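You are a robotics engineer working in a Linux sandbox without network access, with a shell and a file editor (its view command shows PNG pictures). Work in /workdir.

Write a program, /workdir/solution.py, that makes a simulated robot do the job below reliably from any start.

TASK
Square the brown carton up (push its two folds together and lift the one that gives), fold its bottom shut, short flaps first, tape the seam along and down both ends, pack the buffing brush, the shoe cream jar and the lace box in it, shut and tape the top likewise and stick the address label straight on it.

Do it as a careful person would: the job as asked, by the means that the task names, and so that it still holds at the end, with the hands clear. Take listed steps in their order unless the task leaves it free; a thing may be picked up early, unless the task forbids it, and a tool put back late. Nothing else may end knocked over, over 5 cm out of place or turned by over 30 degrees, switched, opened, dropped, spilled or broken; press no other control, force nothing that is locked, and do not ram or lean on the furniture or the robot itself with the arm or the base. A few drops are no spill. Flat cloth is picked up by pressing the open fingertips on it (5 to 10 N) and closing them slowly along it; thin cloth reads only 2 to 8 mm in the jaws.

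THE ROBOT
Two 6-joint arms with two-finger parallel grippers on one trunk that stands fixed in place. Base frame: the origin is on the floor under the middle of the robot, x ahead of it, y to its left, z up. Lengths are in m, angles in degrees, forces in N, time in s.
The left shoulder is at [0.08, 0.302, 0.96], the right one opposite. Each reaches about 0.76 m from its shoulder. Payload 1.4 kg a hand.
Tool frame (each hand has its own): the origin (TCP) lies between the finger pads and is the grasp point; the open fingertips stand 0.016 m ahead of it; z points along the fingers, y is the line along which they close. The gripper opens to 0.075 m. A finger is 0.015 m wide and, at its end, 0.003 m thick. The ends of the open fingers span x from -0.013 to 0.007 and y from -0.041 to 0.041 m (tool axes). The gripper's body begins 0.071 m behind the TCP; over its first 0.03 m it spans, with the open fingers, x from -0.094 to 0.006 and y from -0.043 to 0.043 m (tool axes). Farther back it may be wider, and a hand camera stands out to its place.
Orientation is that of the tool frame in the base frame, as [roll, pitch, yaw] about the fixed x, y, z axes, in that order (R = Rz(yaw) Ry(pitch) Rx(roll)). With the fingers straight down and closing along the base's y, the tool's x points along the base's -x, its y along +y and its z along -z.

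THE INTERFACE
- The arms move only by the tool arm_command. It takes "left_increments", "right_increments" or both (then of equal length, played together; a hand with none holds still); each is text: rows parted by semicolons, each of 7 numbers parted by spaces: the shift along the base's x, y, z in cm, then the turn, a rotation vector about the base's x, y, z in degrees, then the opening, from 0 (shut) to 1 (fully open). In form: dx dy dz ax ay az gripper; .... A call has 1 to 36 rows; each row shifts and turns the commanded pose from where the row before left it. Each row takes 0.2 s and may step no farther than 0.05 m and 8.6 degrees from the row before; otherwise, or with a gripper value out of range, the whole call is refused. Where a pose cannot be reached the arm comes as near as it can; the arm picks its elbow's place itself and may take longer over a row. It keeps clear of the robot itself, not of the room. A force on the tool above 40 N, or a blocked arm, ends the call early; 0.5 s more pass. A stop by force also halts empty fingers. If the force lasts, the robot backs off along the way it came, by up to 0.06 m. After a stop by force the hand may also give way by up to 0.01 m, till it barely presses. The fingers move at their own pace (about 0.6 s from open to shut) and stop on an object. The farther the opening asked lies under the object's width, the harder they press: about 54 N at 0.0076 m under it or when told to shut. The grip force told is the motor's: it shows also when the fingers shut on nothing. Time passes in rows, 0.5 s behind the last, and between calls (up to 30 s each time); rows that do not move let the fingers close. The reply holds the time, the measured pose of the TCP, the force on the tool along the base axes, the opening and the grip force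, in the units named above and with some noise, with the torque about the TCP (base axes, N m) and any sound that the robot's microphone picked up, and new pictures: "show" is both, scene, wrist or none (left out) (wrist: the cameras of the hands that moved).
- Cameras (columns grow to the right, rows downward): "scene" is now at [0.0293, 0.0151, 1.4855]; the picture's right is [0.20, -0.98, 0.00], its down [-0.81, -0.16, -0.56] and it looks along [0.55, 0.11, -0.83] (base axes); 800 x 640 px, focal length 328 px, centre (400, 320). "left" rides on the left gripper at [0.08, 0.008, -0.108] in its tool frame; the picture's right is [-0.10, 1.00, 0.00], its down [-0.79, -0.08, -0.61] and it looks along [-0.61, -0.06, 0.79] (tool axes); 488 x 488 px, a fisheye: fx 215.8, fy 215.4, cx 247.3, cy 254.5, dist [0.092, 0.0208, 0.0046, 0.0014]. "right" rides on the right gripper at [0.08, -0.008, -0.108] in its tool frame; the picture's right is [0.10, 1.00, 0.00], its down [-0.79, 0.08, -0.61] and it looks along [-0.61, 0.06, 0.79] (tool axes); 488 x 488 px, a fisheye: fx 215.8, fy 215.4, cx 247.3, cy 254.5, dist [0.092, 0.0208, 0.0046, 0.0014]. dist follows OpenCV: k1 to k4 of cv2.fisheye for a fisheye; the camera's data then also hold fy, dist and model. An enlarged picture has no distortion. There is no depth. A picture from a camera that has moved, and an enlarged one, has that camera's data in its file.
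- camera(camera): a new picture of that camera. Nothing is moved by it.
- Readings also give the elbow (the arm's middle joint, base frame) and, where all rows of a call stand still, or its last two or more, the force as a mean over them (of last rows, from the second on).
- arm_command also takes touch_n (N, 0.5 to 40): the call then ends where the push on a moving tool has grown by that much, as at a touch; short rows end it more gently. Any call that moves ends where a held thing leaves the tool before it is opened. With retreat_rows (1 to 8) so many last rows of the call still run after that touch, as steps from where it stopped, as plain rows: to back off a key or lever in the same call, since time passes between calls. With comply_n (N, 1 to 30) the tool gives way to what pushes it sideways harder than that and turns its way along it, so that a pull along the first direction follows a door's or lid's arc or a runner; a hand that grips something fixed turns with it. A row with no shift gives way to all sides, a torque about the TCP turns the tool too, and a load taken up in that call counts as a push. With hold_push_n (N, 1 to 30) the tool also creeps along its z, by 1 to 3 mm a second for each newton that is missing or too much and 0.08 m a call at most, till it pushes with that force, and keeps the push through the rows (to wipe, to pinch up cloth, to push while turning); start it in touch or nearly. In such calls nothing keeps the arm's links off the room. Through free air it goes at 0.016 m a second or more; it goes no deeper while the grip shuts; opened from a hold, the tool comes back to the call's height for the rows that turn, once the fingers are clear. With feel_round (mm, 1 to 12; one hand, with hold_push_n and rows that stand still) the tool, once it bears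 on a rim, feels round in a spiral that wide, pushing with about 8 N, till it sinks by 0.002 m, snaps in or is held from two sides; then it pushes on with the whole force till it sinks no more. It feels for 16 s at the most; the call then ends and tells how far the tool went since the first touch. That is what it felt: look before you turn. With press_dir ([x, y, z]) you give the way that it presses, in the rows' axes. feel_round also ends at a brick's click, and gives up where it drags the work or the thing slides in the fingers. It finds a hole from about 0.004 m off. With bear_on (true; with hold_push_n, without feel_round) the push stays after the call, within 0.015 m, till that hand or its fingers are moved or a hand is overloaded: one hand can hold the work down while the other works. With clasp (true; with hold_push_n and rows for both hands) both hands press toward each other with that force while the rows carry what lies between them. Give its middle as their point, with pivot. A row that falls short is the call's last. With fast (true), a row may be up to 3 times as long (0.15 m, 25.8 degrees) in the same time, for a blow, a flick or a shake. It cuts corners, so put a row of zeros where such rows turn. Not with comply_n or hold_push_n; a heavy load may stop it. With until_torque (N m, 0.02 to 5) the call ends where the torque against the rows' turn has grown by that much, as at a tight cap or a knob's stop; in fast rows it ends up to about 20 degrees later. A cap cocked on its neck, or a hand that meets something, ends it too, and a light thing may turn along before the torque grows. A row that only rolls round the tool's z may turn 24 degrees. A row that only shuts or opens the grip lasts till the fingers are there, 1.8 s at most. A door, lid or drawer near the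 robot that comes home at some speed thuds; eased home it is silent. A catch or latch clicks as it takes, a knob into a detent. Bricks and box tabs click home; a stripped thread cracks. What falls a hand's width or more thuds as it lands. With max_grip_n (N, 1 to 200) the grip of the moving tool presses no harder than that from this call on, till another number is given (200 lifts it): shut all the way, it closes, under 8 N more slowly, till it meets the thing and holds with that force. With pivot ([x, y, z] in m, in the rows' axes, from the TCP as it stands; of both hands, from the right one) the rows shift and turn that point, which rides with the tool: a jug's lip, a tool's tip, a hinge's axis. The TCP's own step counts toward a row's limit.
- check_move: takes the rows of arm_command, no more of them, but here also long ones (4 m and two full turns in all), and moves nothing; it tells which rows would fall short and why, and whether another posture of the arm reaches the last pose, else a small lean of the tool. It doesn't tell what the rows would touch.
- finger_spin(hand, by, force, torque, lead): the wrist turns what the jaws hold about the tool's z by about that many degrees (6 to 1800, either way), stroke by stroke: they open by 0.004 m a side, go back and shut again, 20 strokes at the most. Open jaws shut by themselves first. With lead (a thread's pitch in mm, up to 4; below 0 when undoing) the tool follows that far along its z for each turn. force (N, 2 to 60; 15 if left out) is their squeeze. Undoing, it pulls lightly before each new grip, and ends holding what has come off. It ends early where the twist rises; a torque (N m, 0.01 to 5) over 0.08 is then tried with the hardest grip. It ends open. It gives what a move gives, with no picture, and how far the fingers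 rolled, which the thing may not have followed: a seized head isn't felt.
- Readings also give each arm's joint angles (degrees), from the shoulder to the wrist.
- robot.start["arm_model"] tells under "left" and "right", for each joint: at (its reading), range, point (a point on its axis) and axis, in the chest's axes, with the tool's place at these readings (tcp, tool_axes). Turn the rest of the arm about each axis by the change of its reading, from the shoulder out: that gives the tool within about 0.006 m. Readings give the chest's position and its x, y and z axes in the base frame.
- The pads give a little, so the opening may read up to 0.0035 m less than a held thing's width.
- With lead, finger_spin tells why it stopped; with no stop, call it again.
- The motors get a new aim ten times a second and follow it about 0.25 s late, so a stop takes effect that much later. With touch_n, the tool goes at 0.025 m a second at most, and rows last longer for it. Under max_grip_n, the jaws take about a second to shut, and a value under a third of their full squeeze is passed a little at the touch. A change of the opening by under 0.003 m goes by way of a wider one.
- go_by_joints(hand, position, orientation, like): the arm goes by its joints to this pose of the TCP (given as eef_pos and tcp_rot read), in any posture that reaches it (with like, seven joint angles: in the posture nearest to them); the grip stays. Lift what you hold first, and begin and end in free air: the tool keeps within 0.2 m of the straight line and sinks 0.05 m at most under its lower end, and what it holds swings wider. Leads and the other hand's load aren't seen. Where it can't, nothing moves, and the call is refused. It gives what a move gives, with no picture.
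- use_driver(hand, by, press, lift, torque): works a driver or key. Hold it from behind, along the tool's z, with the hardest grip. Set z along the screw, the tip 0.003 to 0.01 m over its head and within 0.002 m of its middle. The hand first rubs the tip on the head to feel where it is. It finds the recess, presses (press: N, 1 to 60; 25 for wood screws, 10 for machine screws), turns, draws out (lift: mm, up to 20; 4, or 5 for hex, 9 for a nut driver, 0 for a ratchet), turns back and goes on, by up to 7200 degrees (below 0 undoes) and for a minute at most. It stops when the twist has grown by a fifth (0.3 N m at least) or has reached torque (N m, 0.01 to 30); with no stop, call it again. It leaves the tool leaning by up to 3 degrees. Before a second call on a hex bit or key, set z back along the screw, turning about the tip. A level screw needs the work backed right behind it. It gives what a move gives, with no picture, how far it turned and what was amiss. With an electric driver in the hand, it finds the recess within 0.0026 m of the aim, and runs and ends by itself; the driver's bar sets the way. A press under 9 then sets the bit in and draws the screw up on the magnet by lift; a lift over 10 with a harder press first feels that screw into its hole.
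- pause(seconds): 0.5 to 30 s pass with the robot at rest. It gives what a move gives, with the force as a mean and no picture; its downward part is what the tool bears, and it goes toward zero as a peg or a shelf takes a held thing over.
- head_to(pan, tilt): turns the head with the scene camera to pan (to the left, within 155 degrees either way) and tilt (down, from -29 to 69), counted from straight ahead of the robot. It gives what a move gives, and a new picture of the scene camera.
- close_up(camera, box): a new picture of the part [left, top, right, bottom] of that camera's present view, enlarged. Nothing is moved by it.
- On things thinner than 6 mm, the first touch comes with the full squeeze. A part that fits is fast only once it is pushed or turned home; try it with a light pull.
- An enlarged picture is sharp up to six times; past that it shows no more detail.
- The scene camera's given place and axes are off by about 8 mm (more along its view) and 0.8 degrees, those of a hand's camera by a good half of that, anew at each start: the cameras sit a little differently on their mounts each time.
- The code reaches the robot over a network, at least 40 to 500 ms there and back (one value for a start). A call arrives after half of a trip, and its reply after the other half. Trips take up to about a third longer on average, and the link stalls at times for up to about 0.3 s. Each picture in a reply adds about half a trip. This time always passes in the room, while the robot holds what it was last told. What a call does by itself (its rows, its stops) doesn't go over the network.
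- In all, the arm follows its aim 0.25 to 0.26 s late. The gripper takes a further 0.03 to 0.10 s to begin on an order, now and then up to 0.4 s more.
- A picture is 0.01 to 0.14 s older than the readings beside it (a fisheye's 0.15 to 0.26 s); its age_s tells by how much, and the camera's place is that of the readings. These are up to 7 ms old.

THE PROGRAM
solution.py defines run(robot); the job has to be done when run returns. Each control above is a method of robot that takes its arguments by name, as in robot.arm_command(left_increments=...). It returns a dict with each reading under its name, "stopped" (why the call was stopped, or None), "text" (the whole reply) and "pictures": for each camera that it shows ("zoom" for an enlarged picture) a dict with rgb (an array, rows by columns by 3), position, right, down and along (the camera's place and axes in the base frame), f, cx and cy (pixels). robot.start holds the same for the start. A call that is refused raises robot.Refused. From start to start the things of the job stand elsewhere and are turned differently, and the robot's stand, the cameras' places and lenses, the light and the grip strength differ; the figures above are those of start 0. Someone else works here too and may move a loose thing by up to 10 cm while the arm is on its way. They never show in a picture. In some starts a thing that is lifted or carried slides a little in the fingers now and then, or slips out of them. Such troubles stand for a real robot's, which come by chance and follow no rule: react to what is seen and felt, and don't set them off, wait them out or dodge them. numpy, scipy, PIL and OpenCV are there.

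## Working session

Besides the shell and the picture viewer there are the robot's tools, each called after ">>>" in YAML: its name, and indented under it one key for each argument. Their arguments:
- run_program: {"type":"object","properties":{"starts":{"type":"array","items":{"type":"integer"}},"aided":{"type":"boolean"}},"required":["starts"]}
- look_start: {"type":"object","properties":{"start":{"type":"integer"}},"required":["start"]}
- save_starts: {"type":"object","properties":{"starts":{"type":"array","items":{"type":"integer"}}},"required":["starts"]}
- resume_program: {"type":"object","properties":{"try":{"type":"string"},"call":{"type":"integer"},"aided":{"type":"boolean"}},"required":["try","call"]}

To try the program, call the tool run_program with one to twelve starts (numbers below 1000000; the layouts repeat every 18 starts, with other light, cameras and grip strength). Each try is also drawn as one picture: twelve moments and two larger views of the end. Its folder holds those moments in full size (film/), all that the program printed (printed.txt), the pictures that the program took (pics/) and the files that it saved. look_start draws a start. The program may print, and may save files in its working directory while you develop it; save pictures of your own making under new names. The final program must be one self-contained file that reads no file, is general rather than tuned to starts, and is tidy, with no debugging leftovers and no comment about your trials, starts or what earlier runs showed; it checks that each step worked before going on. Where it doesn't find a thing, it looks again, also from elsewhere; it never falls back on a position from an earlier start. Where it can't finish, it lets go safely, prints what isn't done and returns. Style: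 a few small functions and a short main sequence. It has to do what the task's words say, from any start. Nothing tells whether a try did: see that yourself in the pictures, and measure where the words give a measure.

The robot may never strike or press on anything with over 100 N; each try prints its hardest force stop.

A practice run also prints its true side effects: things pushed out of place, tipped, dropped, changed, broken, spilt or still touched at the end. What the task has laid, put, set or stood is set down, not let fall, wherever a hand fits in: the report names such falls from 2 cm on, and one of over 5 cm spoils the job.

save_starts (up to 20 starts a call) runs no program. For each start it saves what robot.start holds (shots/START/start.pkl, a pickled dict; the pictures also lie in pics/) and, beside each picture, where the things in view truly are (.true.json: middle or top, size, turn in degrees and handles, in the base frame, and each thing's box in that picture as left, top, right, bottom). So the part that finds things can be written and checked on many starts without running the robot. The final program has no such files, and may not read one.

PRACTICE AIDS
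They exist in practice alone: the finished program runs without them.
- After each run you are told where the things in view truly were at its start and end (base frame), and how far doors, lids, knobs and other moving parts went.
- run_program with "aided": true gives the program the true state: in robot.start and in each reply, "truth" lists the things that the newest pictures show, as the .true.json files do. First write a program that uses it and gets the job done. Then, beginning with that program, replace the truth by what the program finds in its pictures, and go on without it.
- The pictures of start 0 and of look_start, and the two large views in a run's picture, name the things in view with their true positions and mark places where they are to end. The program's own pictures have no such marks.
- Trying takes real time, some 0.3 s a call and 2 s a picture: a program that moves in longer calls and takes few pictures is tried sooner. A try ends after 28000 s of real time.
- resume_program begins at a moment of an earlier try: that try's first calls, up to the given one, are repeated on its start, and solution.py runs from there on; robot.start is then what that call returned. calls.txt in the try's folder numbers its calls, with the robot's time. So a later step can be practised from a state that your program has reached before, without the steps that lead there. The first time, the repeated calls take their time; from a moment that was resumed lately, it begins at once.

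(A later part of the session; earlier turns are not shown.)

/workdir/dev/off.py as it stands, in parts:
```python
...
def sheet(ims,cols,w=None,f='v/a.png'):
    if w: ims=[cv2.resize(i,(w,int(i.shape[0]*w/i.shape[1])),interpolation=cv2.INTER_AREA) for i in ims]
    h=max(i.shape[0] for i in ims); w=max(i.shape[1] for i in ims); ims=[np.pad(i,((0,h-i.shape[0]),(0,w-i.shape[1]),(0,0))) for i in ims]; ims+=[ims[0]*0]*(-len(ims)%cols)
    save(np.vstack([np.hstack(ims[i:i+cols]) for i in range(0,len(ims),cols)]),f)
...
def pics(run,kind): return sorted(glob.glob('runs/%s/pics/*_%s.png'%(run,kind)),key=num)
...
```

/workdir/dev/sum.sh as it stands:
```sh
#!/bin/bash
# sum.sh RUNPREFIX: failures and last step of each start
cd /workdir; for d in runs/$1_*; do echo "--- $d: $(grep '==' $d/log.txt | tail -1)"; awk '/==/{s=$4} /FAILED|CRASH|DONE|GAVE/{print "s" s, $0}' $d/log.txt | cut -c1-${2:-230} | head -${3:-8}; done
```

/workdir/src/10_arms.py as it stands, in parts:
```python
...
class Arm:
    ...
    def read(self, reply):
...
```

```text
truly, parts that move: brown carton back bottom flap turns from 90 (shut) to 0 (open) degrees: 0 at the start, -1.5 to 90.3 on the way, 90 at the end; brown carton right bottom flap turns from 90 (shut) to 0 (open) degrees: -0 at the start, -0 to 145.5 on the way, 89.9 at the end; brown carton back wall turns from 90 (shut) to 0 (open) degrees: 178 at the start, 45 to 178 on the way, 92.5 at the end; brown carton front bottom flap turns from 90 (shut) to 0 (open) degrees: 0 at the start, -1.5 to 90.4 on the way, 90.2 at the end; brown carton left bottom flap turns from 90 (shut) to 0 (open) degrees: 0 at the start, 0 to 143.7 on the way, 89.9 at the end; brown carton back top flap turns from 90 (shut) to 0 (open) degrees: 0 at the start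, -1.1 to 2.1 on the way, 1 at the end; brown carton left wall turns from 90 (shut) to 0 (open) degrees: 2 at the start, 2 to 135 on the way, 87.5 at the end; brown carton front top flap turns from 90 (shut) to 0 (open) degrees: 0 at the start, -1.1 to 2.2 on the way, -0.1 at the end
Trouble: the left arm cannot reach so far.
Trouble: the left arm cannot reach so far.
Trouble: the left arm cannot reach so far.
Trouble: the left arm cannot reach so far.
GAVE UP 16 pack the buffing brush

start 6: the program ran to its end; ended at 858 s after 533 calls; force stops 1, the hardest at 40 N; side effects: none; picture: runs/080_start6/film.png
truly, at the start (base frame, m): brown carton middle [0.446, 0.013, 0.742], turned -13.0 degrees; buffing brush middle [0.428, 0.23, 0.757], turned 34.0 degrees; brown carton inside top [0.436, -0.03, 0.818], turned -13.0 degrees; shoe cream jar middle [0.502, -0.237, 0.76], turned -142.0 degrees; lace box middle [0.539, 0.359, 0.752], turned -15.0 degrees; address label middle [0.657, 0.223, 0.815], turned -76.0 degrees; brown carton left top flap middle [0.43, 0.104, 0.748], turned to 0.0 degrees (shut 90.0, open 0.0); brown carton front top flap middle [0.465, 0.1, 0.742], turned to 0.0 degrees (shut 90.0, open 0.0); brown carton left bottom flap middle [0.393, -0.062, 0.748], turned to 0.0 degrees (shut 90.0, open 0.0); brown carton left wall middle [0.411, 0.021, 0.748], turned to 2.0 degrees (shut 90.0, open 0.0); brown carton front bottom flap middle [0.426, -0.073, 0.742], turned to 0.0 degrees (shut 90.0, open 0.0); brown carton back top flap middle [0.612, 0.067, 0.751], turned to 0.0 degrees (shut 90.0, open 0.0); brown carton back wall middle [0.592, -0.02, 0.751], turned to 178.0 degrees (shut 90.0, open 0.0); label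 feeder middle [0.683, 0.229, 0.777], turned -76.0 degrees; brown carton back bottom flap middle [0.572, -0.107, 0.751], turned to 0.0 degrees (shut 90.0, open 0.0)
truly, at the end (base frame, m): brown carton middle [0.562, -0.226, 0.792], turned -73.0 degrees; buffing brush middle [0.529, -0.231, 0.764], turned -77.0 degrees; lace box middle [0.539, 0.359, 0.752], turned -15.0 degrees; address label middle [0.657, 0.223, 0.815], turned -76.0 degrees; brown carton back top flap middle [0.428, -0.273, 0.879], turned to 17.9 degrees (shut 90.0, open 0.0); brown carton back wall middle [0.417, -0.276, 0.792], turned to 92.4 degrees (shut 90.0, open 0.0); brown carton right top flap middle [0.522, -0.359, 0.877], turned to -1.4 degrees (shut 90.0, open 0.0); brown carton left top flap middle [0.458, -0.145, 0.877], turned to 1.2 degrees (shut 90.0, open 0.0); brown carton right wall middle [0.522, -0.359, 0.792], turned to 87.6 degrees (shut 90.0, open 0.0); brown carton front top flap middle [0.563, -0.226, 0.881], turned to -1.1 degrees (shut 90.0, open 0.0); brown carton left wall middle [0.457, -0.144, 0.792], turned to 87.6 degrees (shut 90.0, open 0.0); brown carton right bottom flap middle [0.509, -0.322, 0.745], turned to 89.7 degrees (shut 90.0, open 0.0); brown carton front bottom flap middle [0.526, -0.237, 0.742], turned to 90.0 degrees (shut 90.0, open 0.0); red tape gun middle [0.519, -0.482, 0.769], turned -124.0 degrees; label feeder middle [0.683, 0.229, 0.777], turned -76.0 degrees
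truly, parts that move: brown carton left top flap turns from 90 (shut) to 0 (open) degrees: 0 at the start, 0 to 3.7 on the way, 1.2 at the end; brown carton front top flap turns from 90 (shut) to 0 (open) degrees: 0 at the start, -4.8 to 3 on the way, -1.1 at the end; brown carton left bottom flap turns from 90 (shut) to 0 (open) degrees: 0 at the start, 0 to 145.2 on the way, 89.7 at the end; brown carton left wall turns from 90 (shut) to 0 (open) degrees: 2 at the start, 2 to 135 on the way, 87.6 at the end; brown carton front bottom flap turns from 90 (shut) to 0 (open) degrees: 0 at the start, -1.5 to 90.4 on the way, 90 at the end; brown carton back top flap turns from 90 (shut) to 0 (open) degrees: 0 at the start, -1.8 to 24.1 on the way, 17.9 at the end; brown carton back wall turns from 90 (shut) to 0 (open) degrees: 178 at the start, 45 to 178 on the way, 92.4 at the end; brown carton back bottom flap turns from 90 (shut) to 0 (open) degrees: 0 at the start, -1.5 to 90.3 on the way, 90.1 at the end
Trouble: stopped in row 5 (left hand): the held thing left the tool; the commanded pose is now the measured one.
Trouble: the shoe cream jar does not get down to the floor.
Trouble: the shoe cream jar is not to be found.
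Trouble: stopped in row 1 (right hand): the force on the tool passed its limit at 40 N (the readings are from after the stop); the commanded pose is now the measured one.
Trouble: the shoe cream jar is not to be found.
GAVE UP 17 pack the shoe cream jar

start 7: the program ran to its end; ended at 1426 s after 688 calls; force stops 0; side effects: none; picture: runs/080_start7/film.png
truly, at the start (base frame, m): buffing brush middle [0.284, 0.287, 0.757], turned -11.0 degrees; brown carton inside top [0.365, 0.104, 0.818], turned -88.0 degrees; shoe cream jar middle [0.468, -0.39, 0.76], turned 88.0 degrees; lace box middle [0.284, 0.387, 0.752], turned -175.0 degrees; address label middle [0.428, 0.343, 0.815], turned -91.0 degrees; brown carton back bottom flap middle [0.326, -0.048, 0.751], turned to 0.0 degrees (shut 90.0, open 0.0); brown carton front bottom flap middle [0.321, 0.102, 0.742], turned to 0.0 degrees (shut 90.0, open 0.0); brown carton back wall middle [0.415, -0.045, 0.751], turned to 178.0 degrees (shut 90.0, open 0.0); brown carton left bottom flap middle [0.323, 0.137, 0.748], turned to 0.0 degrees (shut 90.0, open 0.0); label feeder middle [0.454, 0.342, 0.777], turned -91.0 degrees; brown carton left wall middle [0.408, 0.14, 0.748], turned to 2.0 degrees (shut 90.0, open 0.0); brown carton back top flap middle [0.503, -0.042, 0.751], turned to 0.0 degrees (shut 90.0, open 0.0); brown carton front top flap middle [0.498, 0.108, 0.742], turned to 0.0 degrees (shut 90.0, open 0.0); brown carton left top flap middle [0.493, 0.143, 0.748], turned to 0.0 degrees (shut 90.0, open 0.0); red tape gun middle [0.441, -0.264, 0.769], turned 1.0 degrees
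truly, at the end (base frame, m): brown carton middle [0.438, -0.025, 0.792], turned -89.0 degrees; lace box middle [0.355, -0.088, 0.759], turned 92.0 degrees; address label middle [0.317, -0.029, 0.846], turned -179.0 degrees; label feeder middle [0.453, 0.342, 0.777], turned -91.0 degrees; brown carton right wall middle [0.362, -0.139, 0.792], turned to 89.5 degrees (shut 90.0, open 0.0); brown carton right top flap middle [0.362, -0.101, 0.839], turned to 90.3 degrees (shut 90.0, open 0.0); red tape gun middle [0.442, -0.267, 0.769], turned 0.0 degrees; brown carton left wall middle [0.359, 0.085, 0.792], turned to 89.5 degrees (shut 90.0, open 0.0); brown carton left top flap middle [0.36, 0.047, 0.838], turned to 91.9 degrees (shut 90.0, open 0.0); brown carton back top flap middle [0.322, -0.028, 0.843], turned to 90.3 degrees (shut 90.0, open 0.0); brown carton front top flap middle [0.399, -0.026, 0.843], turned to 90.3 degrees (shut 90.0, open 0.0); brown carton back wall middle [0.284, -0.029, 0.792], turned to 90.5 degrees (shut 90.0, open 0.0)
truly, parts that move: brown carton back bottom flap turns from 90 (shut) to 0 (open) degrees: 0 at the start, -1.5 to 90.4 on the way, 90.1 at the end; brown carton front bottom flap turns from 90 (shut) to 0 (open) degrees: 0 at the start, -1.5 to 90.4 on the way, 90 at the end; brown carton back wall turns from 90 (shut) to 0 (open) degrees: 178 at the start, 45 to 178 on the way, 90.5 at the end; brown carton left bottom flap turns from 90 (shut) to 0 (open) degrees: 0 at the start, 0 to 146.6 on the way, 89.7 at the end; brown carton left wall turns from 90 (shut) to 0 (open) degrees: 2 at the start, 2 to 135 on the way, 89.5 at the end; brown carton back top flap turns from 90 (shut) to 0 (open) degrees: 0 at the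 start, -1 to 90.7 on the way, 90.3 at the end; brown carton front top flap turns from 90 (shut) to 0 (open) degrees: 0 at the start, -0.7 to 90.7 on the way, 90.3 at the end; brown carton left top flap turns from 90 (shut) to 0 (open) degrees: 0 at the start, 0 to 151.5 on the way, 91.9 at the end
DONE

start 9: the program ran to its end; ended at 920 s after 516 calls; force stops 0; side effects: none; picture: runs/080_start9/film.png
truly, at the start (base frame, m): brown carton middle [0.437, 0.01, 0.742], turned -90.0 degrees; buffing brush middle [0.319, 0.203, 0.757], turned 94.0 degrees; brown carton inside top [0.392, 0.01, 0.818], turned -90.0 degrees; shoe cream jar middle [0.343, -0.495, 0.76], turned -158.0 degrees; lace box middle [0.373, 0.331, 0.752], turned 157.0 degrees; address label middle [0.532, 0.235, 0.815], turned -90.0 degrees; brown carton back bottom flap middle [0.348, -0.14, 0.751], turned to 0.0 degrees (shut 90.0, open 0.0); brown carton back wall middle [0.437, -0.14, 0.751], turned to 178.0 degrees (shut 90.0, open 0.0); brown carton left bottom flap middle [0.352, 0.045, 0.748], turned to 0.0 degrees (shut 90.0, open 0.0); brown carton front bottom flap middle [0.348, 0.01, 0.742], turned to 0.0 degrees (shut 90.0, open 0.0); brown carton left wall middle [0.437, 0.045, 0.748], turned to 2.0 degrees (shut 90.0, open 0.0); label feeder middle [0.558, 0.235, 0.777], turned -90.0 degrees; brown carton back top flap middle [0.526, -0.14, 0.751], turned to 0.0 degrees (shut 90.0, open 0.0); brown carton left top flap middle [0.522, 0.045, 0.748], turned to 0.0 degrees (shut 90.0, open 0.0); red tape gun middle [0.461, -0.351, 0.769], turned 10.0 degrees; brown carton front top flap middle [0.526, 0.01, 0.742], turned to 0.0 degrees (shut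 90.0, open 0.0)
truly, at the end (base frame, m): brown carton middle [0.393, -0.435, 0.792], turned 176.0 degrees; buffing brush middle [0.391, -0.412, 0.764], turned -4.0 degrees; brown carton inside top [0.398, -0.358, 0.748], turned 176.0 degrees; shoe cream jar middle [0.371, -0.411, 0.807], turned 177.0 degrees; lace box middle [0.523, 0.377, 0.752], turned 97.0 degrees; address label middle [0.532, 0.235, 0.815], turned -90.0 degrees; brown carton right top flap middle [0.275, -0.351, 0.877], turned to -11.8 degrees (shut 90.0, open 0.0); brown carton back top flap middle [0.396, -0.287, 0.882], turned to 8.0 degrees (shut 90.0, open 0.0); brown carton front top flap middle [0.392, -0.441, 0.881], turned to -8.3 degrees (shut 90.0, open 0.0); brown carton right wall middle [0.283, -0.35, 0.793], turned to 87.4 degrees (shut 90.0, open 0.0); brown carton back wall middle [0.397, -0.281, 0.793], turned to 92.6 degrees (shut 90.0, open 0.0); brown carton left top flap middle [0.506, -0.366, 0.878], turned to 1.1 degrees (shut 90.0, open 0.0); brown carton right bottom flap middle [0.321, -0.351, 0.746], turned to 89.7 degrees (shut 90.0, open 0.0); brown carton back bottom flap middle [0.394, -0.319, 0.742], turned to 89.6 degrees (shut 90.0, open 0.0); brown carton front bottom flap middle [0.396, -0.396, 0.742], turned to 89.9 degrees (shut 90.0, open 0.0); brown carton left wall middle [0.506, -0.365, 0.793], turned to 87.4 degrees (shut 90.0, open 0.0)
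truly, parts that move: brown carton back bottom flap turns from 90 (shut) to 0 (open) degrees: 0 at the start, -1.5 to 90.3 on the way, 89.6 at the end; brown carton back wall turns from 90 (shut) to 0 (open) degrees: 178 at the start, 45 to 178 on the way, 92.6 at the end; brown carton left bottom flap turns from 90 (shut) to 0 (open) degrees: 0 at the start, 0 to 145.3 on the way, 89.7 at the end; brown carton front bottom flap turns from 90 (shut) to 0 (open) degrees: 0 at the start, -1.5 to 90.4 on the way, 89.9 at the end; brown carton left wall turns from 90 (shut) to 0 (open) degrees: 2 at the start, 2 to 135 on the way, 87.4 at the end; brown carton back top flap turns from 90 (shut) to 0 (open) degrees: 0 at the start, -1.4 to 26.4 on the way, 8 at the end; brown carton left top flap turns from 90 (shut) to 0 (open) degrees: 0 at the start, 0 to 11.6 on the way, 1.1 at the end; brown carton front top flap turns from 90 (shut) to 0 (open) degrees: 0 at the start, -21.6 to 10 on the way, -8.3 at the end
Trouble: the carton does not open.
Trouble: the hand cannot reach down to the buffing brush.
Trouble: the buffing brush is out of reach.
Trouble: the shoe cream jar does not get down to the floor.
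Trouble: the table is not in view.
Trouble: the table is not in view.
Trouble: the table is not in view.
GAVE UP 17 pack the shoe cream jar

start 10: the program ran to its end; ended at 1262 s after 657 calls; force stops 0; side effects: none; picture: runs/080_start10/film.png
truly, at the start (base frame, m): buffing brush middle [0.268, 0.209, 0.757], turned -34.0 degrees; brown carton inside top [0.342, 0.01, 0.818], turned -90.0 degrees; shoe cream jar middle [0.354, -0.534, 0.76], turned 30.0 degrees; lace box middle [0.381, 0.361, 0.752], turned -94.0 degrees; address label middle [0.482, 0.235, 0.815], turned -90.0 degrees; brown carton back bottom flap middle [0.298, -0.14, 0.751], turned to 0.0 degrees (shut 90.0, open 0.0); brown carton back wall middle [0.387, -0.14, 0.751], turned to 178.0 degrees (shut 90.0, open 0.0); brown carton front bottom flap middle [0.298, 0.01, 0.742], turned to 0.0 degrees (shut 90.0, open 0.0); brown carton left bottom flap middle [0.302, 0.045, 0.748], turned to 0.0 degrees (shut 90.0, open 0.0); brown carton back top flap middle [0.476, -0.14, 0.751], turned to 0.0 degrees (shut 90.0, open 0.0); brown carton left wall middle [0.387, 0.045, 0.748], turned to 2.0 degrees (shut 90.0, open 0.0); label feeder middle [0.508, 0.235, 0.777], turned -90.0 degrees; brown carton front top flap middle [0.476, 0.01, 0.742], turned to 0.0 degrees (shut 90.0, open 0.0); red tape gun middle [0.411, -0.351, 0.769], turned 10.0 degrees; brown carton left top flap middle [0.472, 0.045, 0.748], turned to 0.0 degrees (shut 90.0, open 0.0)
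truly, at the end (base frame, m): brown carton middle [0.455, -0.044, 0.792], turned -90.0 degrees; lace box middle [0.369, -0.108, 0.759], turned 91.0 degrees; address label middle [0.337, -0.038, 0.845], turned -180.0 degrees; red tape gun middle [0.416, -0.35, 0.769], turned 10.0 degrees; brown carton right wall middle [0.378, -0.157, 0.792], turned to 89.6 degrees (shut 90.0, open 0.0); brown carton right top flap middle [0.378, -0.119, 0.839], turned to 89.9 degrees (shut 90.0, open 0.0); label feeder middle [0.508, 0.235, 0.777], turned -90.0 degrees; brown carton back top flap middle [0.34, -0.045, 0.843], turned to 90.1 degrees (shut 90.0, open 0.0); brown carton left wall middle [0.378, 0.067, 0.792], turned to 89.6 degrees (shut 90.0, open 0.0); brown carton front top flap middle [0.417, -0.044, 0.843], turned to 90.2 degrees (shut 90.0, open 0.0); brown carton left top flap middle [0.378, 0.029, 0.839], turned to 90.7 degrees (shut 90.0, open 0.0); brown carton back wall middle [0.302, -0.045, 0.792], turned to 90.4 degrees (shut 90.0, open 0.0)
truly, parts that move: brown carton back bottom flap turns from 90 (shut) to 0 (open) degrees: 0 at the start, -1.5 to 90.4 on the way, 90 at the end; brown carton back wall turns from 90 (shut) to 0 (open) degrees: 178 at the start, 45 to 178 on the way, 90.4 at the end; brown carton front bottom flap turns from 90 (shut) to 0 (open) degrees: 0 at the start, -1.6 to 90.4 on the way, 90 at the end; brown carton left bottom flap turns from 90 (shut) to 0 (open) degrees: 0 at the start, 0 to 142.7 on the way, 89.7 at the end; brown carton back top flap turns from 90 (shut) to 0 (open) degrees: 0 at the start, -4.6 to 90.4 on the way, 90.1 at the end; brown carton left wall turns from 90 (shut) to 0 (open) degrees: 2 at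 the start, 2 to 135 on the way, 89.6 at the end; brown carton front top flap turns from 90 (shut) to 0 (open) degrees: 0 at the start, -1.6 to 90.3 on the way, 90.2 at the end; brown carton left top flap turns from 90 (shut) to 0 (open) degrees: 0 at the start, 0 to 149.8 on the way, 90.7 at the end
DONE

start 12: the program ran to its end; ended at 408 s after 243 calls; force stops 0; side effects: none; picture: runs/080_start12/film.png
truly, at the start (base frame, m): brown carton middle [0.387, 0.06, 0.742], turned -90.0 degrees; buffing brush middle [0.393, 0.254, 0.757], turned 100.0 degrees; brown carton inside top [0.342, 0.06, 0.818], turned -90.0 degrees; shoe cream jar middle [0.425, -0.432, 0.76], turned 83.0 degrees; lace box middle [0.283, 0.348, 0.752], turned 100.0 degrees; address label middle [0.482, 0.285, 0.815], turned -90.0 degrees; brown carton back bottom flap middle [0.298, -0.09, 0.751], turned to 0.0 degrees (shut 90.0, open 0.0); label feeder middle [0.508, 0.285, 0.777], turned -90.0 degrees; brown carton back wall middle [0.387, -0.09, 0.751], turned to 178.0 degrees (shut 90.0, open 0.0); brown carton front bottom flap middle [0.298, 0.06, 0.742], turned to 0.0 degrees (shut 90.0, open 0.0); brown carton left bottom flap middle [0.302, 0.095, 0.748], turned to 0.0 degrees (shut 90.0, open 0.0); brown carton left wall middle [0.387, 0.095, 0.748], turned to 2.0 degrees (shut 90.0, open 0.0); brown carton back top flap middle [0.476, -0.09, 0.751], turned to 0.0 degrees (shut 90.0, open 0.0); brown carton left top flap middle [0.472, 0.095, 0.748], turned to 0.0 degrees (shut 90.0, open 0.0); brown carton front top flap middle [0.476, 0.06, 0.742], turned to 0.0 degrees (shut 90.0, open 0.0); red tape gun middle [0.411, -0.301, 0.769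], turned 10.0 degrees
truly, at the end (base frame, m): brown carton middle [0.308, -0.067, 0.866], turned -52.0 degrees; buffing brush middle [0.371, 0.463, 0.757], turned 158.0 degrees; brown carton inside top [0.368, -0.02, 0.911], turned -52.0 degrees; shoe cream jar middle [0.385, -0.438, 0.761], turned 82.0 degrees; lace box middle [0.283, 0.348, 0.752], turned 100.0 degrees; address label middle [0.482, 0.285, 0.815], turned -90.0 degrees; brown carton right bottom flap middle [0.451, -0.143, 0.951], turned to 0.1 degrees (shut 90.0, open 0.0); brown carton right wall middle [0.451, -0.143, 0.866], turned to 61.2 degrees (shut 90.0, open 0.0); brown carton front bottom flap middle [0.308, -0.067, 0.955], turned to 0.1 degrees (shut 90.0, open 0.0); label feeder middle [0.508, 0.285, 0.777], turned -90.0 degrees; brown carton left bottom flap middle [0.316, 0.035, 0.951], turned to 0.0 degrees (shut 90.0, open 0.0); brown carton right top flap middle [0.451, -0.142, 0.782], turned to 1.4 degrees (shut 90.0, open 0.0); brown carton left wall middle [0.316, 0.035, 0.866], turned to 61.2 degrees (shut 90.0, open 0.0); brown carton front top flap middle [0.308, -0.067, 0.778], turned to 0.5 degrees (shut 90.0, open 0.0); brown carton back bottom flap middle [0.459, -0.041, 0.955], turned to 0.0 degrees (shut 90.0, open 0.0); red tape gun middle [0.488, -0.485, 0.769], turned -105.0 degrees
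truly, parts that move: brown carton back bottom flap turns from 90 (shut) to 0 (open) degrees: 0 at the start, 0 to 0 on the way, 0 at the end; brown carton back wall turns from 90 (shut) to 0 (open) degrees: 178 at the start, 45 to 178 on the way, 118.8 at the end; brown carton front bottom flap turns from 90 (shut) to 0 (open) degrees: 0 at the start, 0 to 0.1 on the way, 0.1 at the end; brown carton left bottom flap turns from 90 (shut) to 0 (open) degrees: 0 at the start, 0 to 0 on the way, 0 at the end; brown carton left wall turns from 90 (shut) to 0 (open) degrees: 2 at the start, 2 to 135 on the way, 61.2 at the end; brown carton back top flap turns from 90 (shut) to 0 (open) degrees: 0 at the start, 0 to 0.1 on the way, 0.1 at the end; brown carton left top flap turns from 90 (shut) to 0 (open) degrees: 0 at the start, 0 to 1.3 on the way, 1.2 at the end; brown carton front top flap turns from 90 (shut) to 0 (open) degrees: 0 at the start, 0 to 0.6 on the way, 0.5 at the end
Trouble: the carton has not turned.
Trouble: the hands do not have the carton between them.
Trouble: the carton does not look as it should.
Trouble: the carton does not look as it should.
GAVE UP 6 stand it bottom up

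start 13: the program ran to its end; ended at 970 s after 553 calls; force stops 0; side effects: none; picture: runs/080_start13/film.png
truly, at the start (base frame, m): buffing brush middle [0.346, 0.162, 0.757], turned 52.0 degrees; brown carton inside top [0.35, -0.024, 0.818], turned -93.0 degrees; shoe cream jar middle [0.3, -0.527, 0.76], turned -60.0 degrees; lace box middle [0.329, 0.315, 0.752], turned 134.0 degrees; address label middle [0.496, 0.193, 0.815], turned -94.0 degrees; brown carton back bottom flap middle [0.298, -0.172, 0.751], turned to 0.0 degrees (shut 90.0, open 0.0); brown carton back wall middle [0.387, -0.176, 0.751], turned to 178.0 degrees (shut 90.0, open 0.0); brown carton left bottom flap middle [0.311, 0.013, 0.748], turned to 0.0 degrees (shut 90.0, open 0.0); brown carton front bottom flap middle [0.306, -0.022, 0.742], turned to 0.0 degrees (shut 90.0, open 0.0); brown carton left wall middle [0.396, 0.009, 0.748], turned to 2.0 degrees (shut 90.0, open 0.0); brown carton back top flap middle [0.475, -0.181, 0.751], turned to 0.0 degrees (shut 90.0, open 0.0); label feeder middle [0.522, 0.191, 0.777], turned -94.0 degrees; brown carton front top flap middle [0.483, -0.031, 0.742], turned to 0.0 degrees (shut 90.0, open 0.0); brown carton left top flap middle [0.481, 0.004, 0.748], turned to 0.0 degrees (shut 90.0, open 0.0); red tape gun middle [0.443, -0.365, 0.769], turned 15.0 degrees; leaflet middle [0.729, -0.075, 0.873], turned -91.0 degrees
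truly, at the end (base frame, m): brown carton middle [0.483, -0.32, 0.792], turned 172.0 degrees; buffing brush middle [0.461, -0.294, 0.763], turned 172.0 degrees; brown carton inside top [0.493, -0.244, 0.748], turned 172.0 degrees; shoe cream jar middle [0.388, -0.568, 0.765], turned 170.0 degrees; lace box middle [0.327, 0.371, 0.752], turned 76.0 degrees; address label middle [0.496, 0.193, 0.815], turned -94.0 degrees; brown carton right top flap middle [0.378, -0.229, 0.877], turned to -1.2 degrees (shut 90.0, open 0.0); brown carton front top flap middle [0.483, -0.32, 0.881], turned to -0.5 degrees (shut 90.0, open 0.0); brown carton right wall middle [0.379, -0.229, 0.793], turned to 87.6 degrees (shut 90.0, open 0.0); brown carton back top flap middle [0.497, -0.167, 0.881], turned to 0.3 degrees (shut 90.0, open 0.0); brown carton front bottom flap middle [0.488, -0.282, 0.742], turned to 90.1 degrees (shut 90.0, open 0.0); brown carton back wall middle [0.497, -0.167, 0.793], turned to 92.4 degrees (shut 90.0, open 0.0); brown carton left top flap middle [0.598, -0.258, 0.877], turned to 4.1 degrees (shut 90.0, open 0.0); brown carton back bottom flap middle [0.492, -0.205, 0.742], turned to 89.9 degrees (shut 90.0, open 0.0); label feeder middle [0.522, 0.191, 0.777], turned -94.0 degrees; brown carton left bottom flap middle [0.563, -0.255, 0.746], turned to 89.8 degrees (shut 90.0, open 0.0)
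truly, parts that move: brown carton back bottom flap turns from 90 (shut) to 0 (open) degrees: 0 at the start, -1.5 to 90.3 on the way, 89.9 at the end; brown carton back wall turns from 90 (shut) to 0 (open) degrees: 178 at the start, 45 to 178 on the way, 92.4 at the end; brown carton left bottom flap turns from 90 (shut) to 0 (open) degrees: 0 at the start, 0 to 151.4 on the way, 89.8 at the end; brown carton front bottom flap turns from 90 (shut) to 0 (open) degrees: 0 at the start, -1.5 to 90.4 on the way, 90.1 at the end; brown carton left wall turns from 90 (shut) to 0 (open) degrees: 2 at the start, 2 to 135 on the way, 87.6 at the end; brown carton back top flap turns from 90 (shut) to 0 (open) degrees: 0 at the start, -5.3 to 2.7 on the way, 0.3 at the end; brown carton front top flap turns from 90 (shut) to 0 (open) degrees: 0 at the start, -1.6 to 4.8 on the way, -0.5 at the end; brown carton left top flap turns from 90 (shut) to 0 (open) degrees: 0 at the start, 0 to 16.9 on the way, 4.1 at the end
Trouble: the shoe cream jar does not get down to the floor.
Trouble: the shoe cream jar is out of reach.
Trouble: the shoe cream jar is not between the fingers.
Trouble: the shoe cream jar is not between the fingers.
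Trouble: the shoe cream jar is not to be found.
Trouble: the shoe cream jar is not to be found.
GAVE UP 17 pack the shoe cream jar

start 14: the program ran to its end; ended at 482 s after 274 calls; force stops 0; side effects: none; picture: runs/080_start14/film.png
truly, at the start (base frame, m): buffing brush middle [0.392, 0.166, 0.757], turned -3.0 degrees; brown carton inside top [0.372, -0.023, 0.818], turned -85.0 degrees; shoe cream jar middle [0.402, -0.534, 0.76], turned -166.0 degrees; lace box middle [0.396, 0.291, 0.752], turned 132.0 degrees; address label middle [0.518, 0.237, 0.815], turned -98.0 degrees; brown carton back bottom flap middle [0.341, -0.176, 0.751], turned to 0.0 degrees (shut 90.0, open 0.0); brown carton front bottom flap middle [0.328, -0.027, 0.742], turned to 0.0 degrees (shut 90.0, open 0.0); brown carton left bottom flap middle [0.329, 0.009, 0.748], turned to 0.0 degrees (shut 90.0, open 0.0); brown carton back wall middle [0.429, -0.169, 0.751], turned to 178.0 degrees (shut 90.0, open 0.0); brown carton left wall middle [0.413, 0.016, 0.748], turned to 2.0 degrees (shut 90.0, open 0.0); brown carton back top flap middle [0.518, -0.161, 0.751], turned to 0.0 degrees (shut 90.0, open 0.0); brown carton front top flap middle [0.505, -0.012, 0.742], turned to 0.0 degrees (shut 90.0, open 0.0); brown carton left top flap middle [0.498, 0.023, 0.748], turned to 0.0 degrees (shut 90.0, open 0.0); label feeder middle [0.543, 0.233, 0.777], turned -98.0 degrees; red tape gun middle [0.556, -0.381, 0.769], turned 8.0 degrees; leaflet middle [0.736, -0.05, 0.873], turned -89.0 degrees
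truly, at the end (base frame, m): brown carton middle [0.283, -0.048, 0.866], turned -64.0 degrees; buffing brush middle [0.411, 0.382, 0.757], turned -3.0 degrees; brown carton inside top [0.352, -0.014, 0.911], turned -64.0 degrees; shoe cream jar middle [0.349, -0.499, 0.761], turned -159.0 degrees; lace box middle [0.532, 0.394, 0.752], turned 102.0 degrees; address label middle [0.518, 0.237, 0.815], turned -98.0 degrees; brown carton right bottom flap middle [0.407, -0.154, 0.951], turned to 0.1 degrees (shut 90.0, open 0.0); brown carton right wall middle [0.407, -0.154, 0.866], turned to 58.8 degrees (shut 90.0, open 0.0); brown carton left bottom flap middle [0.311, 0.047, 0.951], turned to 0.0 degrees (shut 90.0, open 0.0); brown carton front bottom flap middle [0.283, -0.047, 0.955], turned to 0.1 degrees (shut 90.0, open 0.0); brown carton right top flap middle [0.407, -0.154, 0.782], turned to -0.0 degrees (shut 90.0, open 0.0); brown carton left wall middle [0.311, 0.047, 0.866], turned to 58.8 degrees (shut 90.0, open 0.0); brown carton back bottom flap middle [0.435, -0.06, 0.955], turned to 0.0 degrees (shut 90.0, open 0.0); label feeder middle [0.543, 0.233, 0.777], turned -98.0 degrees; brown carton back wall middle [0.435, -0.06, 0.866], turned to 121.2 degrees (shut 90.0, open 0.0); brown carton left top flap middle [0.311, 0.047, 0.782], turned to 0.4 degrees (shut 90.0, open 0.0)
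truly, parts that move: brown carton back bottom flap turns from 90 (shut) to 0 (open) degrees: 0 at the start, 0 to 0 on the way, 0 at the end; brown carton front bottom flap turns from 90 (shut) to 0 (open) degrees: 0 at the start, 0 to 0.1 on the way, 0.1 at the end; brown carton left bottom flap turns from 90 (shut) to 0 (open) degrees: 0 at the start, 0 to 0 on the way, 0 at the end; brown carton back wall turns from 90 (shut) to 0 (open) degrees: 178 at the start, 45 to 178 on the way, 121.2 at the end; brown carton left wall turns from 90 (shut) to 0 (open) degrees: 2 at the start, 2 to 135 on the way, 58.8 at the end; brown carton back top flap turns from 90 (shut) to 0 (open) degrees: 0 at the start, -0.3 to 0 on the way, -0.3 at the end; brown carton front top flap turns from 90 (shut) to 0 (open) degrees: 0 at the start, 0 to 0 on the way, 0 at the end; brown carton left top flap turns from 90 (shut) to 0 (open) degrees: 0 at the start, 0 to 0.4 on the way, 0.4 at the end
Trouble: the carton does not look as it should.
Trouble: the carton does not look as it should.
Trouble: the carton does not look as it should.
Trouble: the carton does not look as it should.
GAVE UP 6 stand it bottom up
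```

```bash
cd /workdir; dev/sum.sh 080 200 7
```

```text
--- runs/080_start0: [416 t707] == 17 pack the shoe cream jar real 1000
s6 [208 t336] FAILED ('the carton does not look as it should',) [('run', 1968), ('carry_out', 1854), ('tip_over', 1367), ('see_tipped', 1339), ('see_carton', 894)]
s17 [433 t734] FAILED ('the shoe cream jar does not get down to the floor',) [('_run_code', 88), ('<module>', 74), ('run', 1968), ('carry_out', 1854), ('pack', 1169)]
s17 [440 t742] FAILED ('stopped in row 3 (right hand): the arm was blocked; the commanded pose is now the measured one',) [('put', 1047), ('move', 339), ('go', 330)]
s17 [454 t765] FAILED ('the shoe cream jar is not to be found',) [('pack', 1150), ('pick', 1016), ('hover', 993), ('find', 867)]
s17 [463 t783] FAILED ('the shoe cream jar has slipped out',) [('let_go', 1837), ('set_back', 1825), ('put', 1049), ('check_hold', 1034)]
s17 [476 t805] FAILED ('the shoe cream jar is not to be found',) [('pack', 1150), ('pick', 1016), ('hover', 993), ('find', 867)]
s17 [483 t819] FAILED ('stopped in row 3 (right hand): the held thing left the tool; the commanded pose is now the measured one',) [('let_go', 1837), ('set_back', 1824), ('travel', 361)]
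--- runs/080_start1: [681 t1130] == 26 put the tape gun back real 1626
s5 [206 t314] FAILED ('the carton does not stay square',) [('_run_code', 88), ('<module>', 74), ('run', 1968), ('carry_out', 1854), ('square_up', 1307)]
s6 [246 t378] FAILED ('the carton does not look as it should',) [('run', 1968), ('carry_out', 1854), ('tip_over', 1367), ('see_tipped', 1339), ('see_carton', 894)]
s26 [708 t1175] DONE true (371 -49 -3) z792 tilt 90 Kb:90 Kt:90 Kw:90 ft:90 lt:91 lw:90 rb:90 rt:90 rw:90 true (327 -48 178) z845 tilt 0 real 1697
--- runs/080_start10: [631 t1211] == 26 put the tape gun back real 1888
s26 [657 t1261] DONE true (378 -44 0) z792 tilt 90 Kt:90 Kw:90 ft:90 lb:90 lt:91 lw:90 rb:90 rt:90 rw:90 true (337 -38 -180) z845 tilt 0 real 1975
--- runs/080_start12: [192 t329] == 6 stand it bottom up real 411
s6 [206 t354] FAILED ('the carton does not look as it should',) [('run', 1968), ('carry_out', 1854), ('tip_over', 1367), ('see_tipped', 1339), ('see_carton', 894)]
s6 [206 t354] FAILED ('the carton has not turned',) [('<module>', 74), ('run', 1968), ('carry_out', 1854), ('tip_over', 1367), ('see_tipped', 1343)]
s6 [218 t376] FAILED ('the hands do not have the carton between them',) [('_run_code', 88), ('<module>', 74), ('run', 1968), ('carry_out', 1854), ('tip_over', 1360)]
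s6 [227 t389] FAILED ('the carton does not look as it should',) [('<module>', 74), ('run', 1968), ('carry_out', 1854), ('tip_over', 1349), ('see_carton', 894)]
s6 [236 t398] FAILED ('the carton does not look as it should',) [('<module>', 74), ('run', 1968), ('carry_out', 1854), ('tip_over', 1349), ('see_carton', 894)]
s6 [243 t407] GAVE UP
--- runs/080_start13: [421 t780] == 17 pack the shoe cream jar real 1015
s17 [438 t814] FAILED ('the shoe cream jar does not get down to the floor',) [('_run_code', 88), ('<module>', 74), ('run', 1968), ('carry_out', 1854), ('pack', 1169)]
s17 [470 t871] FAILED ('the shoe cream jar is out of reach',) [('carry_out', 1854), ('pack', 1150), ('pick', 1016), ('hover', 983)]
s17 [493 t896] FAILED ('the shoe cream jar is not between the fingers',) [('set_aside', 1129), ('shift', 1058), ('pick', 1018)]
s17 [511 t917] FAILED ('the shoe cream jar is not between the fingers',) [('set_aside', 1129), ('shift', 1058), ('pick', 1018)]
s17 [526 t936] FAILED ('the shoe cream jar is not to be found',) [('shift', 1058), ('pick', 1016), ('hover', 993), ('find', 867)]
s17 [546 t962] FAILED ('the shoe cream jar is not to be found',) [('shift', 1058), ('pick', 1016), ('hover', 993), ('find', 867)]
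s17 [553 t970] GAVE UP
--- runs/080_start14: [226 t413] == 6 stand it bottom up real 510
s6 [238 t440] FAILED ('the carton does not look as it should',) [('run', 1968), ('carry_out', 1854), ('tip_over', 1367), ('see_tipped', 1339), ('see_carton', 894)]
s6 [240 t440] FAILED ('the carton does not look as it should',) [('run', 1968), ('carry_out', 1854), ('tip_over', 1367), ('see_tipped', 1339), ('see_carton', 894)]
s6 [240 t440] FAILED ('the carton does not look as it should',) [('<module>', 74), ('run', 1968), ('carry_out', 1854), ('tip_over', 1367), ('see_tipped', 1341)]
s6 [249 t453] FAILED ('the carton does not look as it should',) [('<module>', 74), ('run', 1968), ('carry_out', 1854), ('tip_over', 1349), ('see_carton', 894)]
s6 [258 t462] FAILED ('the carton does not look as it should',) [('<module>', 74), ('run', 1968), ('carry_out', 1854), ('tip_over', 1349), ('see_carton', 894)]
s6 [267 t472] FAILED ('the carton does not look as it should',) [('<module>', 74), ('run', 1968), ('carry_out', 1854), ('tip_over', 1349), ('see_carton', 894)]
s6 [274 t482] GAVE UP
--- runs/080_start5: [398 t736] == 16 pack the buffing brush real 1025
s16 [412 t760] FAILED ('the left arm cannot reach so far',) [('move', 339), ('go', 329), ('_command', 1939), ('command', 276), ('solve', 267)]
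s16 [440 t804] FAILED ('the left arm cannot reach so far',) [('move', 339), ('go', 329), ('_command', 1939), ('command', 276), ('solve', 267)]
s16 [468 t848] FAILED ('the left arm cannot reach so far',) [('move', 339), ('go', 329), ('_command', 1939), ('command', 276), ('solve', 267)]
s16 [496 t892] FAILED ('the left arm cannot reach so far',) [('move', 339), ('go', 329), ('_command', 1939), ('command', 276), ('solve', 267)]
s16 [510 t914] GAVE UP
--- runs/080_start6: [453 t746] == 17 pack the shoe cream jar real 1032
s3 [155 t234] FAILED ('stopped in row 5 (left hand): the held thing left the tool; the commanded pose is now the measured one',) [('move', 339), ('go', 330)]
s17 [470 t771] FAILED ('the shoe cream jar does not get down to the floor',) [('_run_code', 88), ('<module>', 74), ('run', 1968), ('carry_out', 1854), ('pack', 1169)]
s17 [497 t811] FAILED ('the shoe cream jar is not to be found',) [('pack', 1150), ('pick', 1016), ('hover', 993), ('find', 867)]
s17 [506 t822] FAILED ('stopped in row 1 (right hand): the force on the tool passed its limit at 40 N (the readings are from after the stop); the commanded pose is now the  [('hover', 985), ('move', 3
s17 [526 t852] FAILED ('the shoe cream jar is not to be found',) [('pack', 1150), ('pick', 1016), ('hover', 993), ('find', 867)]
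s17 [533 t858] GAVE UP
--- runs/080_start7: [661 t1370] == 26 put the tape gun back real 1930
s6 [234 t444] FAILED ('the carton does not look as it should',) [('run', 1968), ('carry_out', 1854), ('tip_over', 1367), ('see_tipped', 1339), ('see_carton', 894)]
s26 [688 t1424] DONE true (362 -26 1) z792 tilt 90 Kt:90 Kw:90 fb:90 ft:90 lb:90 lt:92 lw:90 rb:90 rt:90 rw:90 true (317 -29 -179) z846 tilt 0 real 1988
--- runs/080_start9: [453 t807] == 17 pack the shoe cream jar real 1051
s5 [186 t313] FAILED ('the carton does not open',) [('_run_module_as_main', 203), ('_run_code', 88), ('<module>', 74), ('run', 1968), ('carry_out', 1854), ('square_up', 1303)]
s6 [226 t387] FAILED ('the carton does not look as it should',) [('run', 1968), ('carry_out', 1854), ('tip_over', 1367), ('see_tipped', 1339), ('see_carton', 894)]
s16 [423 t756] FAILED ('the hand cannot reach down to the buffing brush',) [('carry_out', 1854), ('pack', 1150), ('pick', 1018)]
s16 [425 t758] FAILED ('the buffing brush is out of reach',) [('carry_out', 1854), ('pack', 1150), ('pick', 1016), ('hover', 983)]
s17 [470 t840] FAILED ('the shoe cream jar does not get down to the floor',) [('_run_code', 88), ('<module>', 74), ('run', 1968), ('carry_out', 1854), ('pack', 1169)]
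s17 [487 t872] FAILED ('the table is not in view',) [('pick', 1016), ('hover', 986), ('look_down', 974), ('__init__', 722), ('table_blue', 690)]
s17 [498 t890] FAILED ('the table is not in view',) [('pick', 1016), ('hover', 986), ('look_down', 974), ('__init__', 722), ('table_blue', 690)]
```

```bash
cd /workdir; python3 - <<'P'
exec(open('dev/off.py').read())
ims=[]
for r in ('080_start1','080_start7','080_start10'):
    z=pics(r,'zoom'); ims.append(cv2.imread(z[-1])[...,::-1])
for r in ('080_start1','080_start7','080_start10'):
    z=pics(r,'zoom'); ims.append(cv2.imread(z[-7])[...,::-1])
sheet(ims,3,560)
P
for s in 0 6 9 13 1 7 10; do echo "-- $s"; awk '/== 17/{p=1} /== 18|FAILED/{if(p)exit} p' runs/080_start$s/log.txt | grep -A9 ' carton (' | cut -c1-110 | grep -v release; done
```

```text
-- 0
[427 t723]   carton (403 -47 -8) [0. 0. 4. 0.] 0.94 0.012 spill -0.00 true (407 -41 -8) z792 tilt 90 Kb:90 Kw:
[428 t725]       . pack:1162 r 360 -241 967 lag 0 1 3 g50
[429 t727]       . pack:1163 r 392 -47 959 lag 0 1 6 g50
[430 t728]       . pack:1164 r 393 -45 962 lag -0 -1 3 g50
[431 t731]       . pack:1166 r 397 -24 797 lag 1 -0 -6 g50
[432 t732]       . pack:1167 r 398 -26 797 lag -0 1 -5 g50
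[433 t734]       . pack:1168 r 398 -25 795 lag -0 1 -27 g50
-- 6
[464 t762]   carton (403 -48 -6) [ 0. -2.  1. -0.] 0.96 0.011 spill 0.00 true (407 -44 -6) z792 tilt 90 Kw:92 
[465 t764]       . pack:1162 r 361 -241 968 lag -1 1 2 g50
[466 t765]       . pack:1163 r 390 -48 961 lag 3 1 4 g50
[467 t766]       . pack:1164 r 393 -45 964 lag -1 -2 1 g50
[468 t769]       . pack:1166 r 398 -23 798 lag -2 -2 -7 g50
[469 t770]       . pack:1167 r 399 -25 798 lag -3 -0 -7 g50
[470 t771]       . pack:1168 r 399 -24 797 lag -2 -1 -28 g50
-- 9
[464 t823]   carton (420 -49 -6) [1. 1. 4. 0.] 0.96 0.012 spill 0.00 true (425 -40 -7) z792 tilt 90 Kw:93 lb:9
[465 t832]       . pack:1162 r 358 -238 964 lag 2 -2 6 g50
[466 t834]       . pack:1163 r 405 -47 959 lag 5 -1 6 g50
[467 t835]       . pack:1164 r 410 -49 963 lag 0 0 2 g50
[468 t838]       . pack:1166 r 416 -25 801 lag -1 -2 -9 g50
[469 t839]       . pack:1167 r 417 -25 800 lag -2 -1 -8 g50
[470 t840]       . pack:1168 r 417 -25 796 lag -2 -2 -27 g50
-- 13
[432 t797]   carton (382 -52 -6) [1. 0. 3. 3.] 0.96 0.010 spill 0.00 true (388 -47 -6) z792 tilt 90 Kw:92 lb:9
[433 t806]       . pack:1162 r 358 -243 963 lag 2 3 7 g50
[434 t807]       . pack:1163 r 370 -56 959 lag 1 4 6 g50
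[435 t808]       . pack:1164 r 373 -52 966 lag -2 1 -1 g50
[436 t812]       . pack:1166 r 376 -30 797 lag 0 1 -5 g50
[437 t812]       . pack:1167 r 375 -30 796 lag 1 0 -5 g50
[438 t814]       . pack:1168 r 376 -30 794 lag -0 1 -25 g50
-- 1
[470 t758]   carton (370 -44 -6) [ 0. -0.  2.  0.] 0.96 0.012 spill 0.00 true (376 -39 -7) z792 tilt 90 Kw:92 
[471 t762]       . pack:1162 r 362 -240 967 lag -2 -0 3 g50
[472 t764]       . pack:1163 r 357 -42 960 lag 2 -1 5 g50
[473 t765]       . pack:1164 r 361 -41 965 lag -1 -2 0 g50
[474 t768]       . pack:1166 r 364 -20 791 lag 0 -2 1 g50
[475 t769]       . pack:1167 r 365 -20 791 lag -0 -1 1 g50
[476 t770]       . pack:1168 r 363 -22 767 lag 2 0 2 g50
[479 t777]       . pack:1172 r 363 -241 974 lag -3 1 -4 g58
-- 7
[452 t908]   carton (365 -50 -6) [ 0.  0.  2. -1.] 0.96 0.010 spill -0.00 true (363 -40 -6) z792 tilt 90 Kw:92
[453 t916]       . pack:1162 r 360 -241 968 lag 0 1 2 g50
[454 t918]       . pack:1163 r 357 -51 961 lag -1 2 4 g50
[455 t920]       . pack:1164 r 356 -49 963 lag -1 -0 2 g50
[456 t923]       . pack:1166 r 356 -27 789 lag 3 -0 2 g50
[457 t924]       . pack:1167 r 357 -28 788 lag 2 1 3 g50
[458 t926]       . pack:1168 r 358 -28 770 lag 1 1 -1 g50
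[461 t934]       . pack:1172 r 361 -240 971 lag -1 0 -1 g58
-- 10
[422 t788]   carton (372 -59 -4) [ 1. -2.  3.  0.] 0.96 0.010 spill 0.00 true (382 -53 -4) z792 tilt 90 Kw:92 
[423 t794]       . pack:1162 r 359 -240 964 lag 1 -0 6 g50
[424 t796]       . pack:1163 r 361 -56 963 lag 1 -2 2 g50
[425 t797]       . pack:1164 r 362 -57 963 lag 0 -1 2 g50
[426 t800]       . pack:1166 r 363 -37 790 lag 2 -0 2 g50
[427 t801]       . pack:1167 r 364 -38 789 lag 1 1 2 g50
[428 t802]       . pack:1168 r 364 -38 767 lag 2 1 2 g50
[431 t810]       . pack:1172 r 359 -241 970 lag 1 1 0 g58
```

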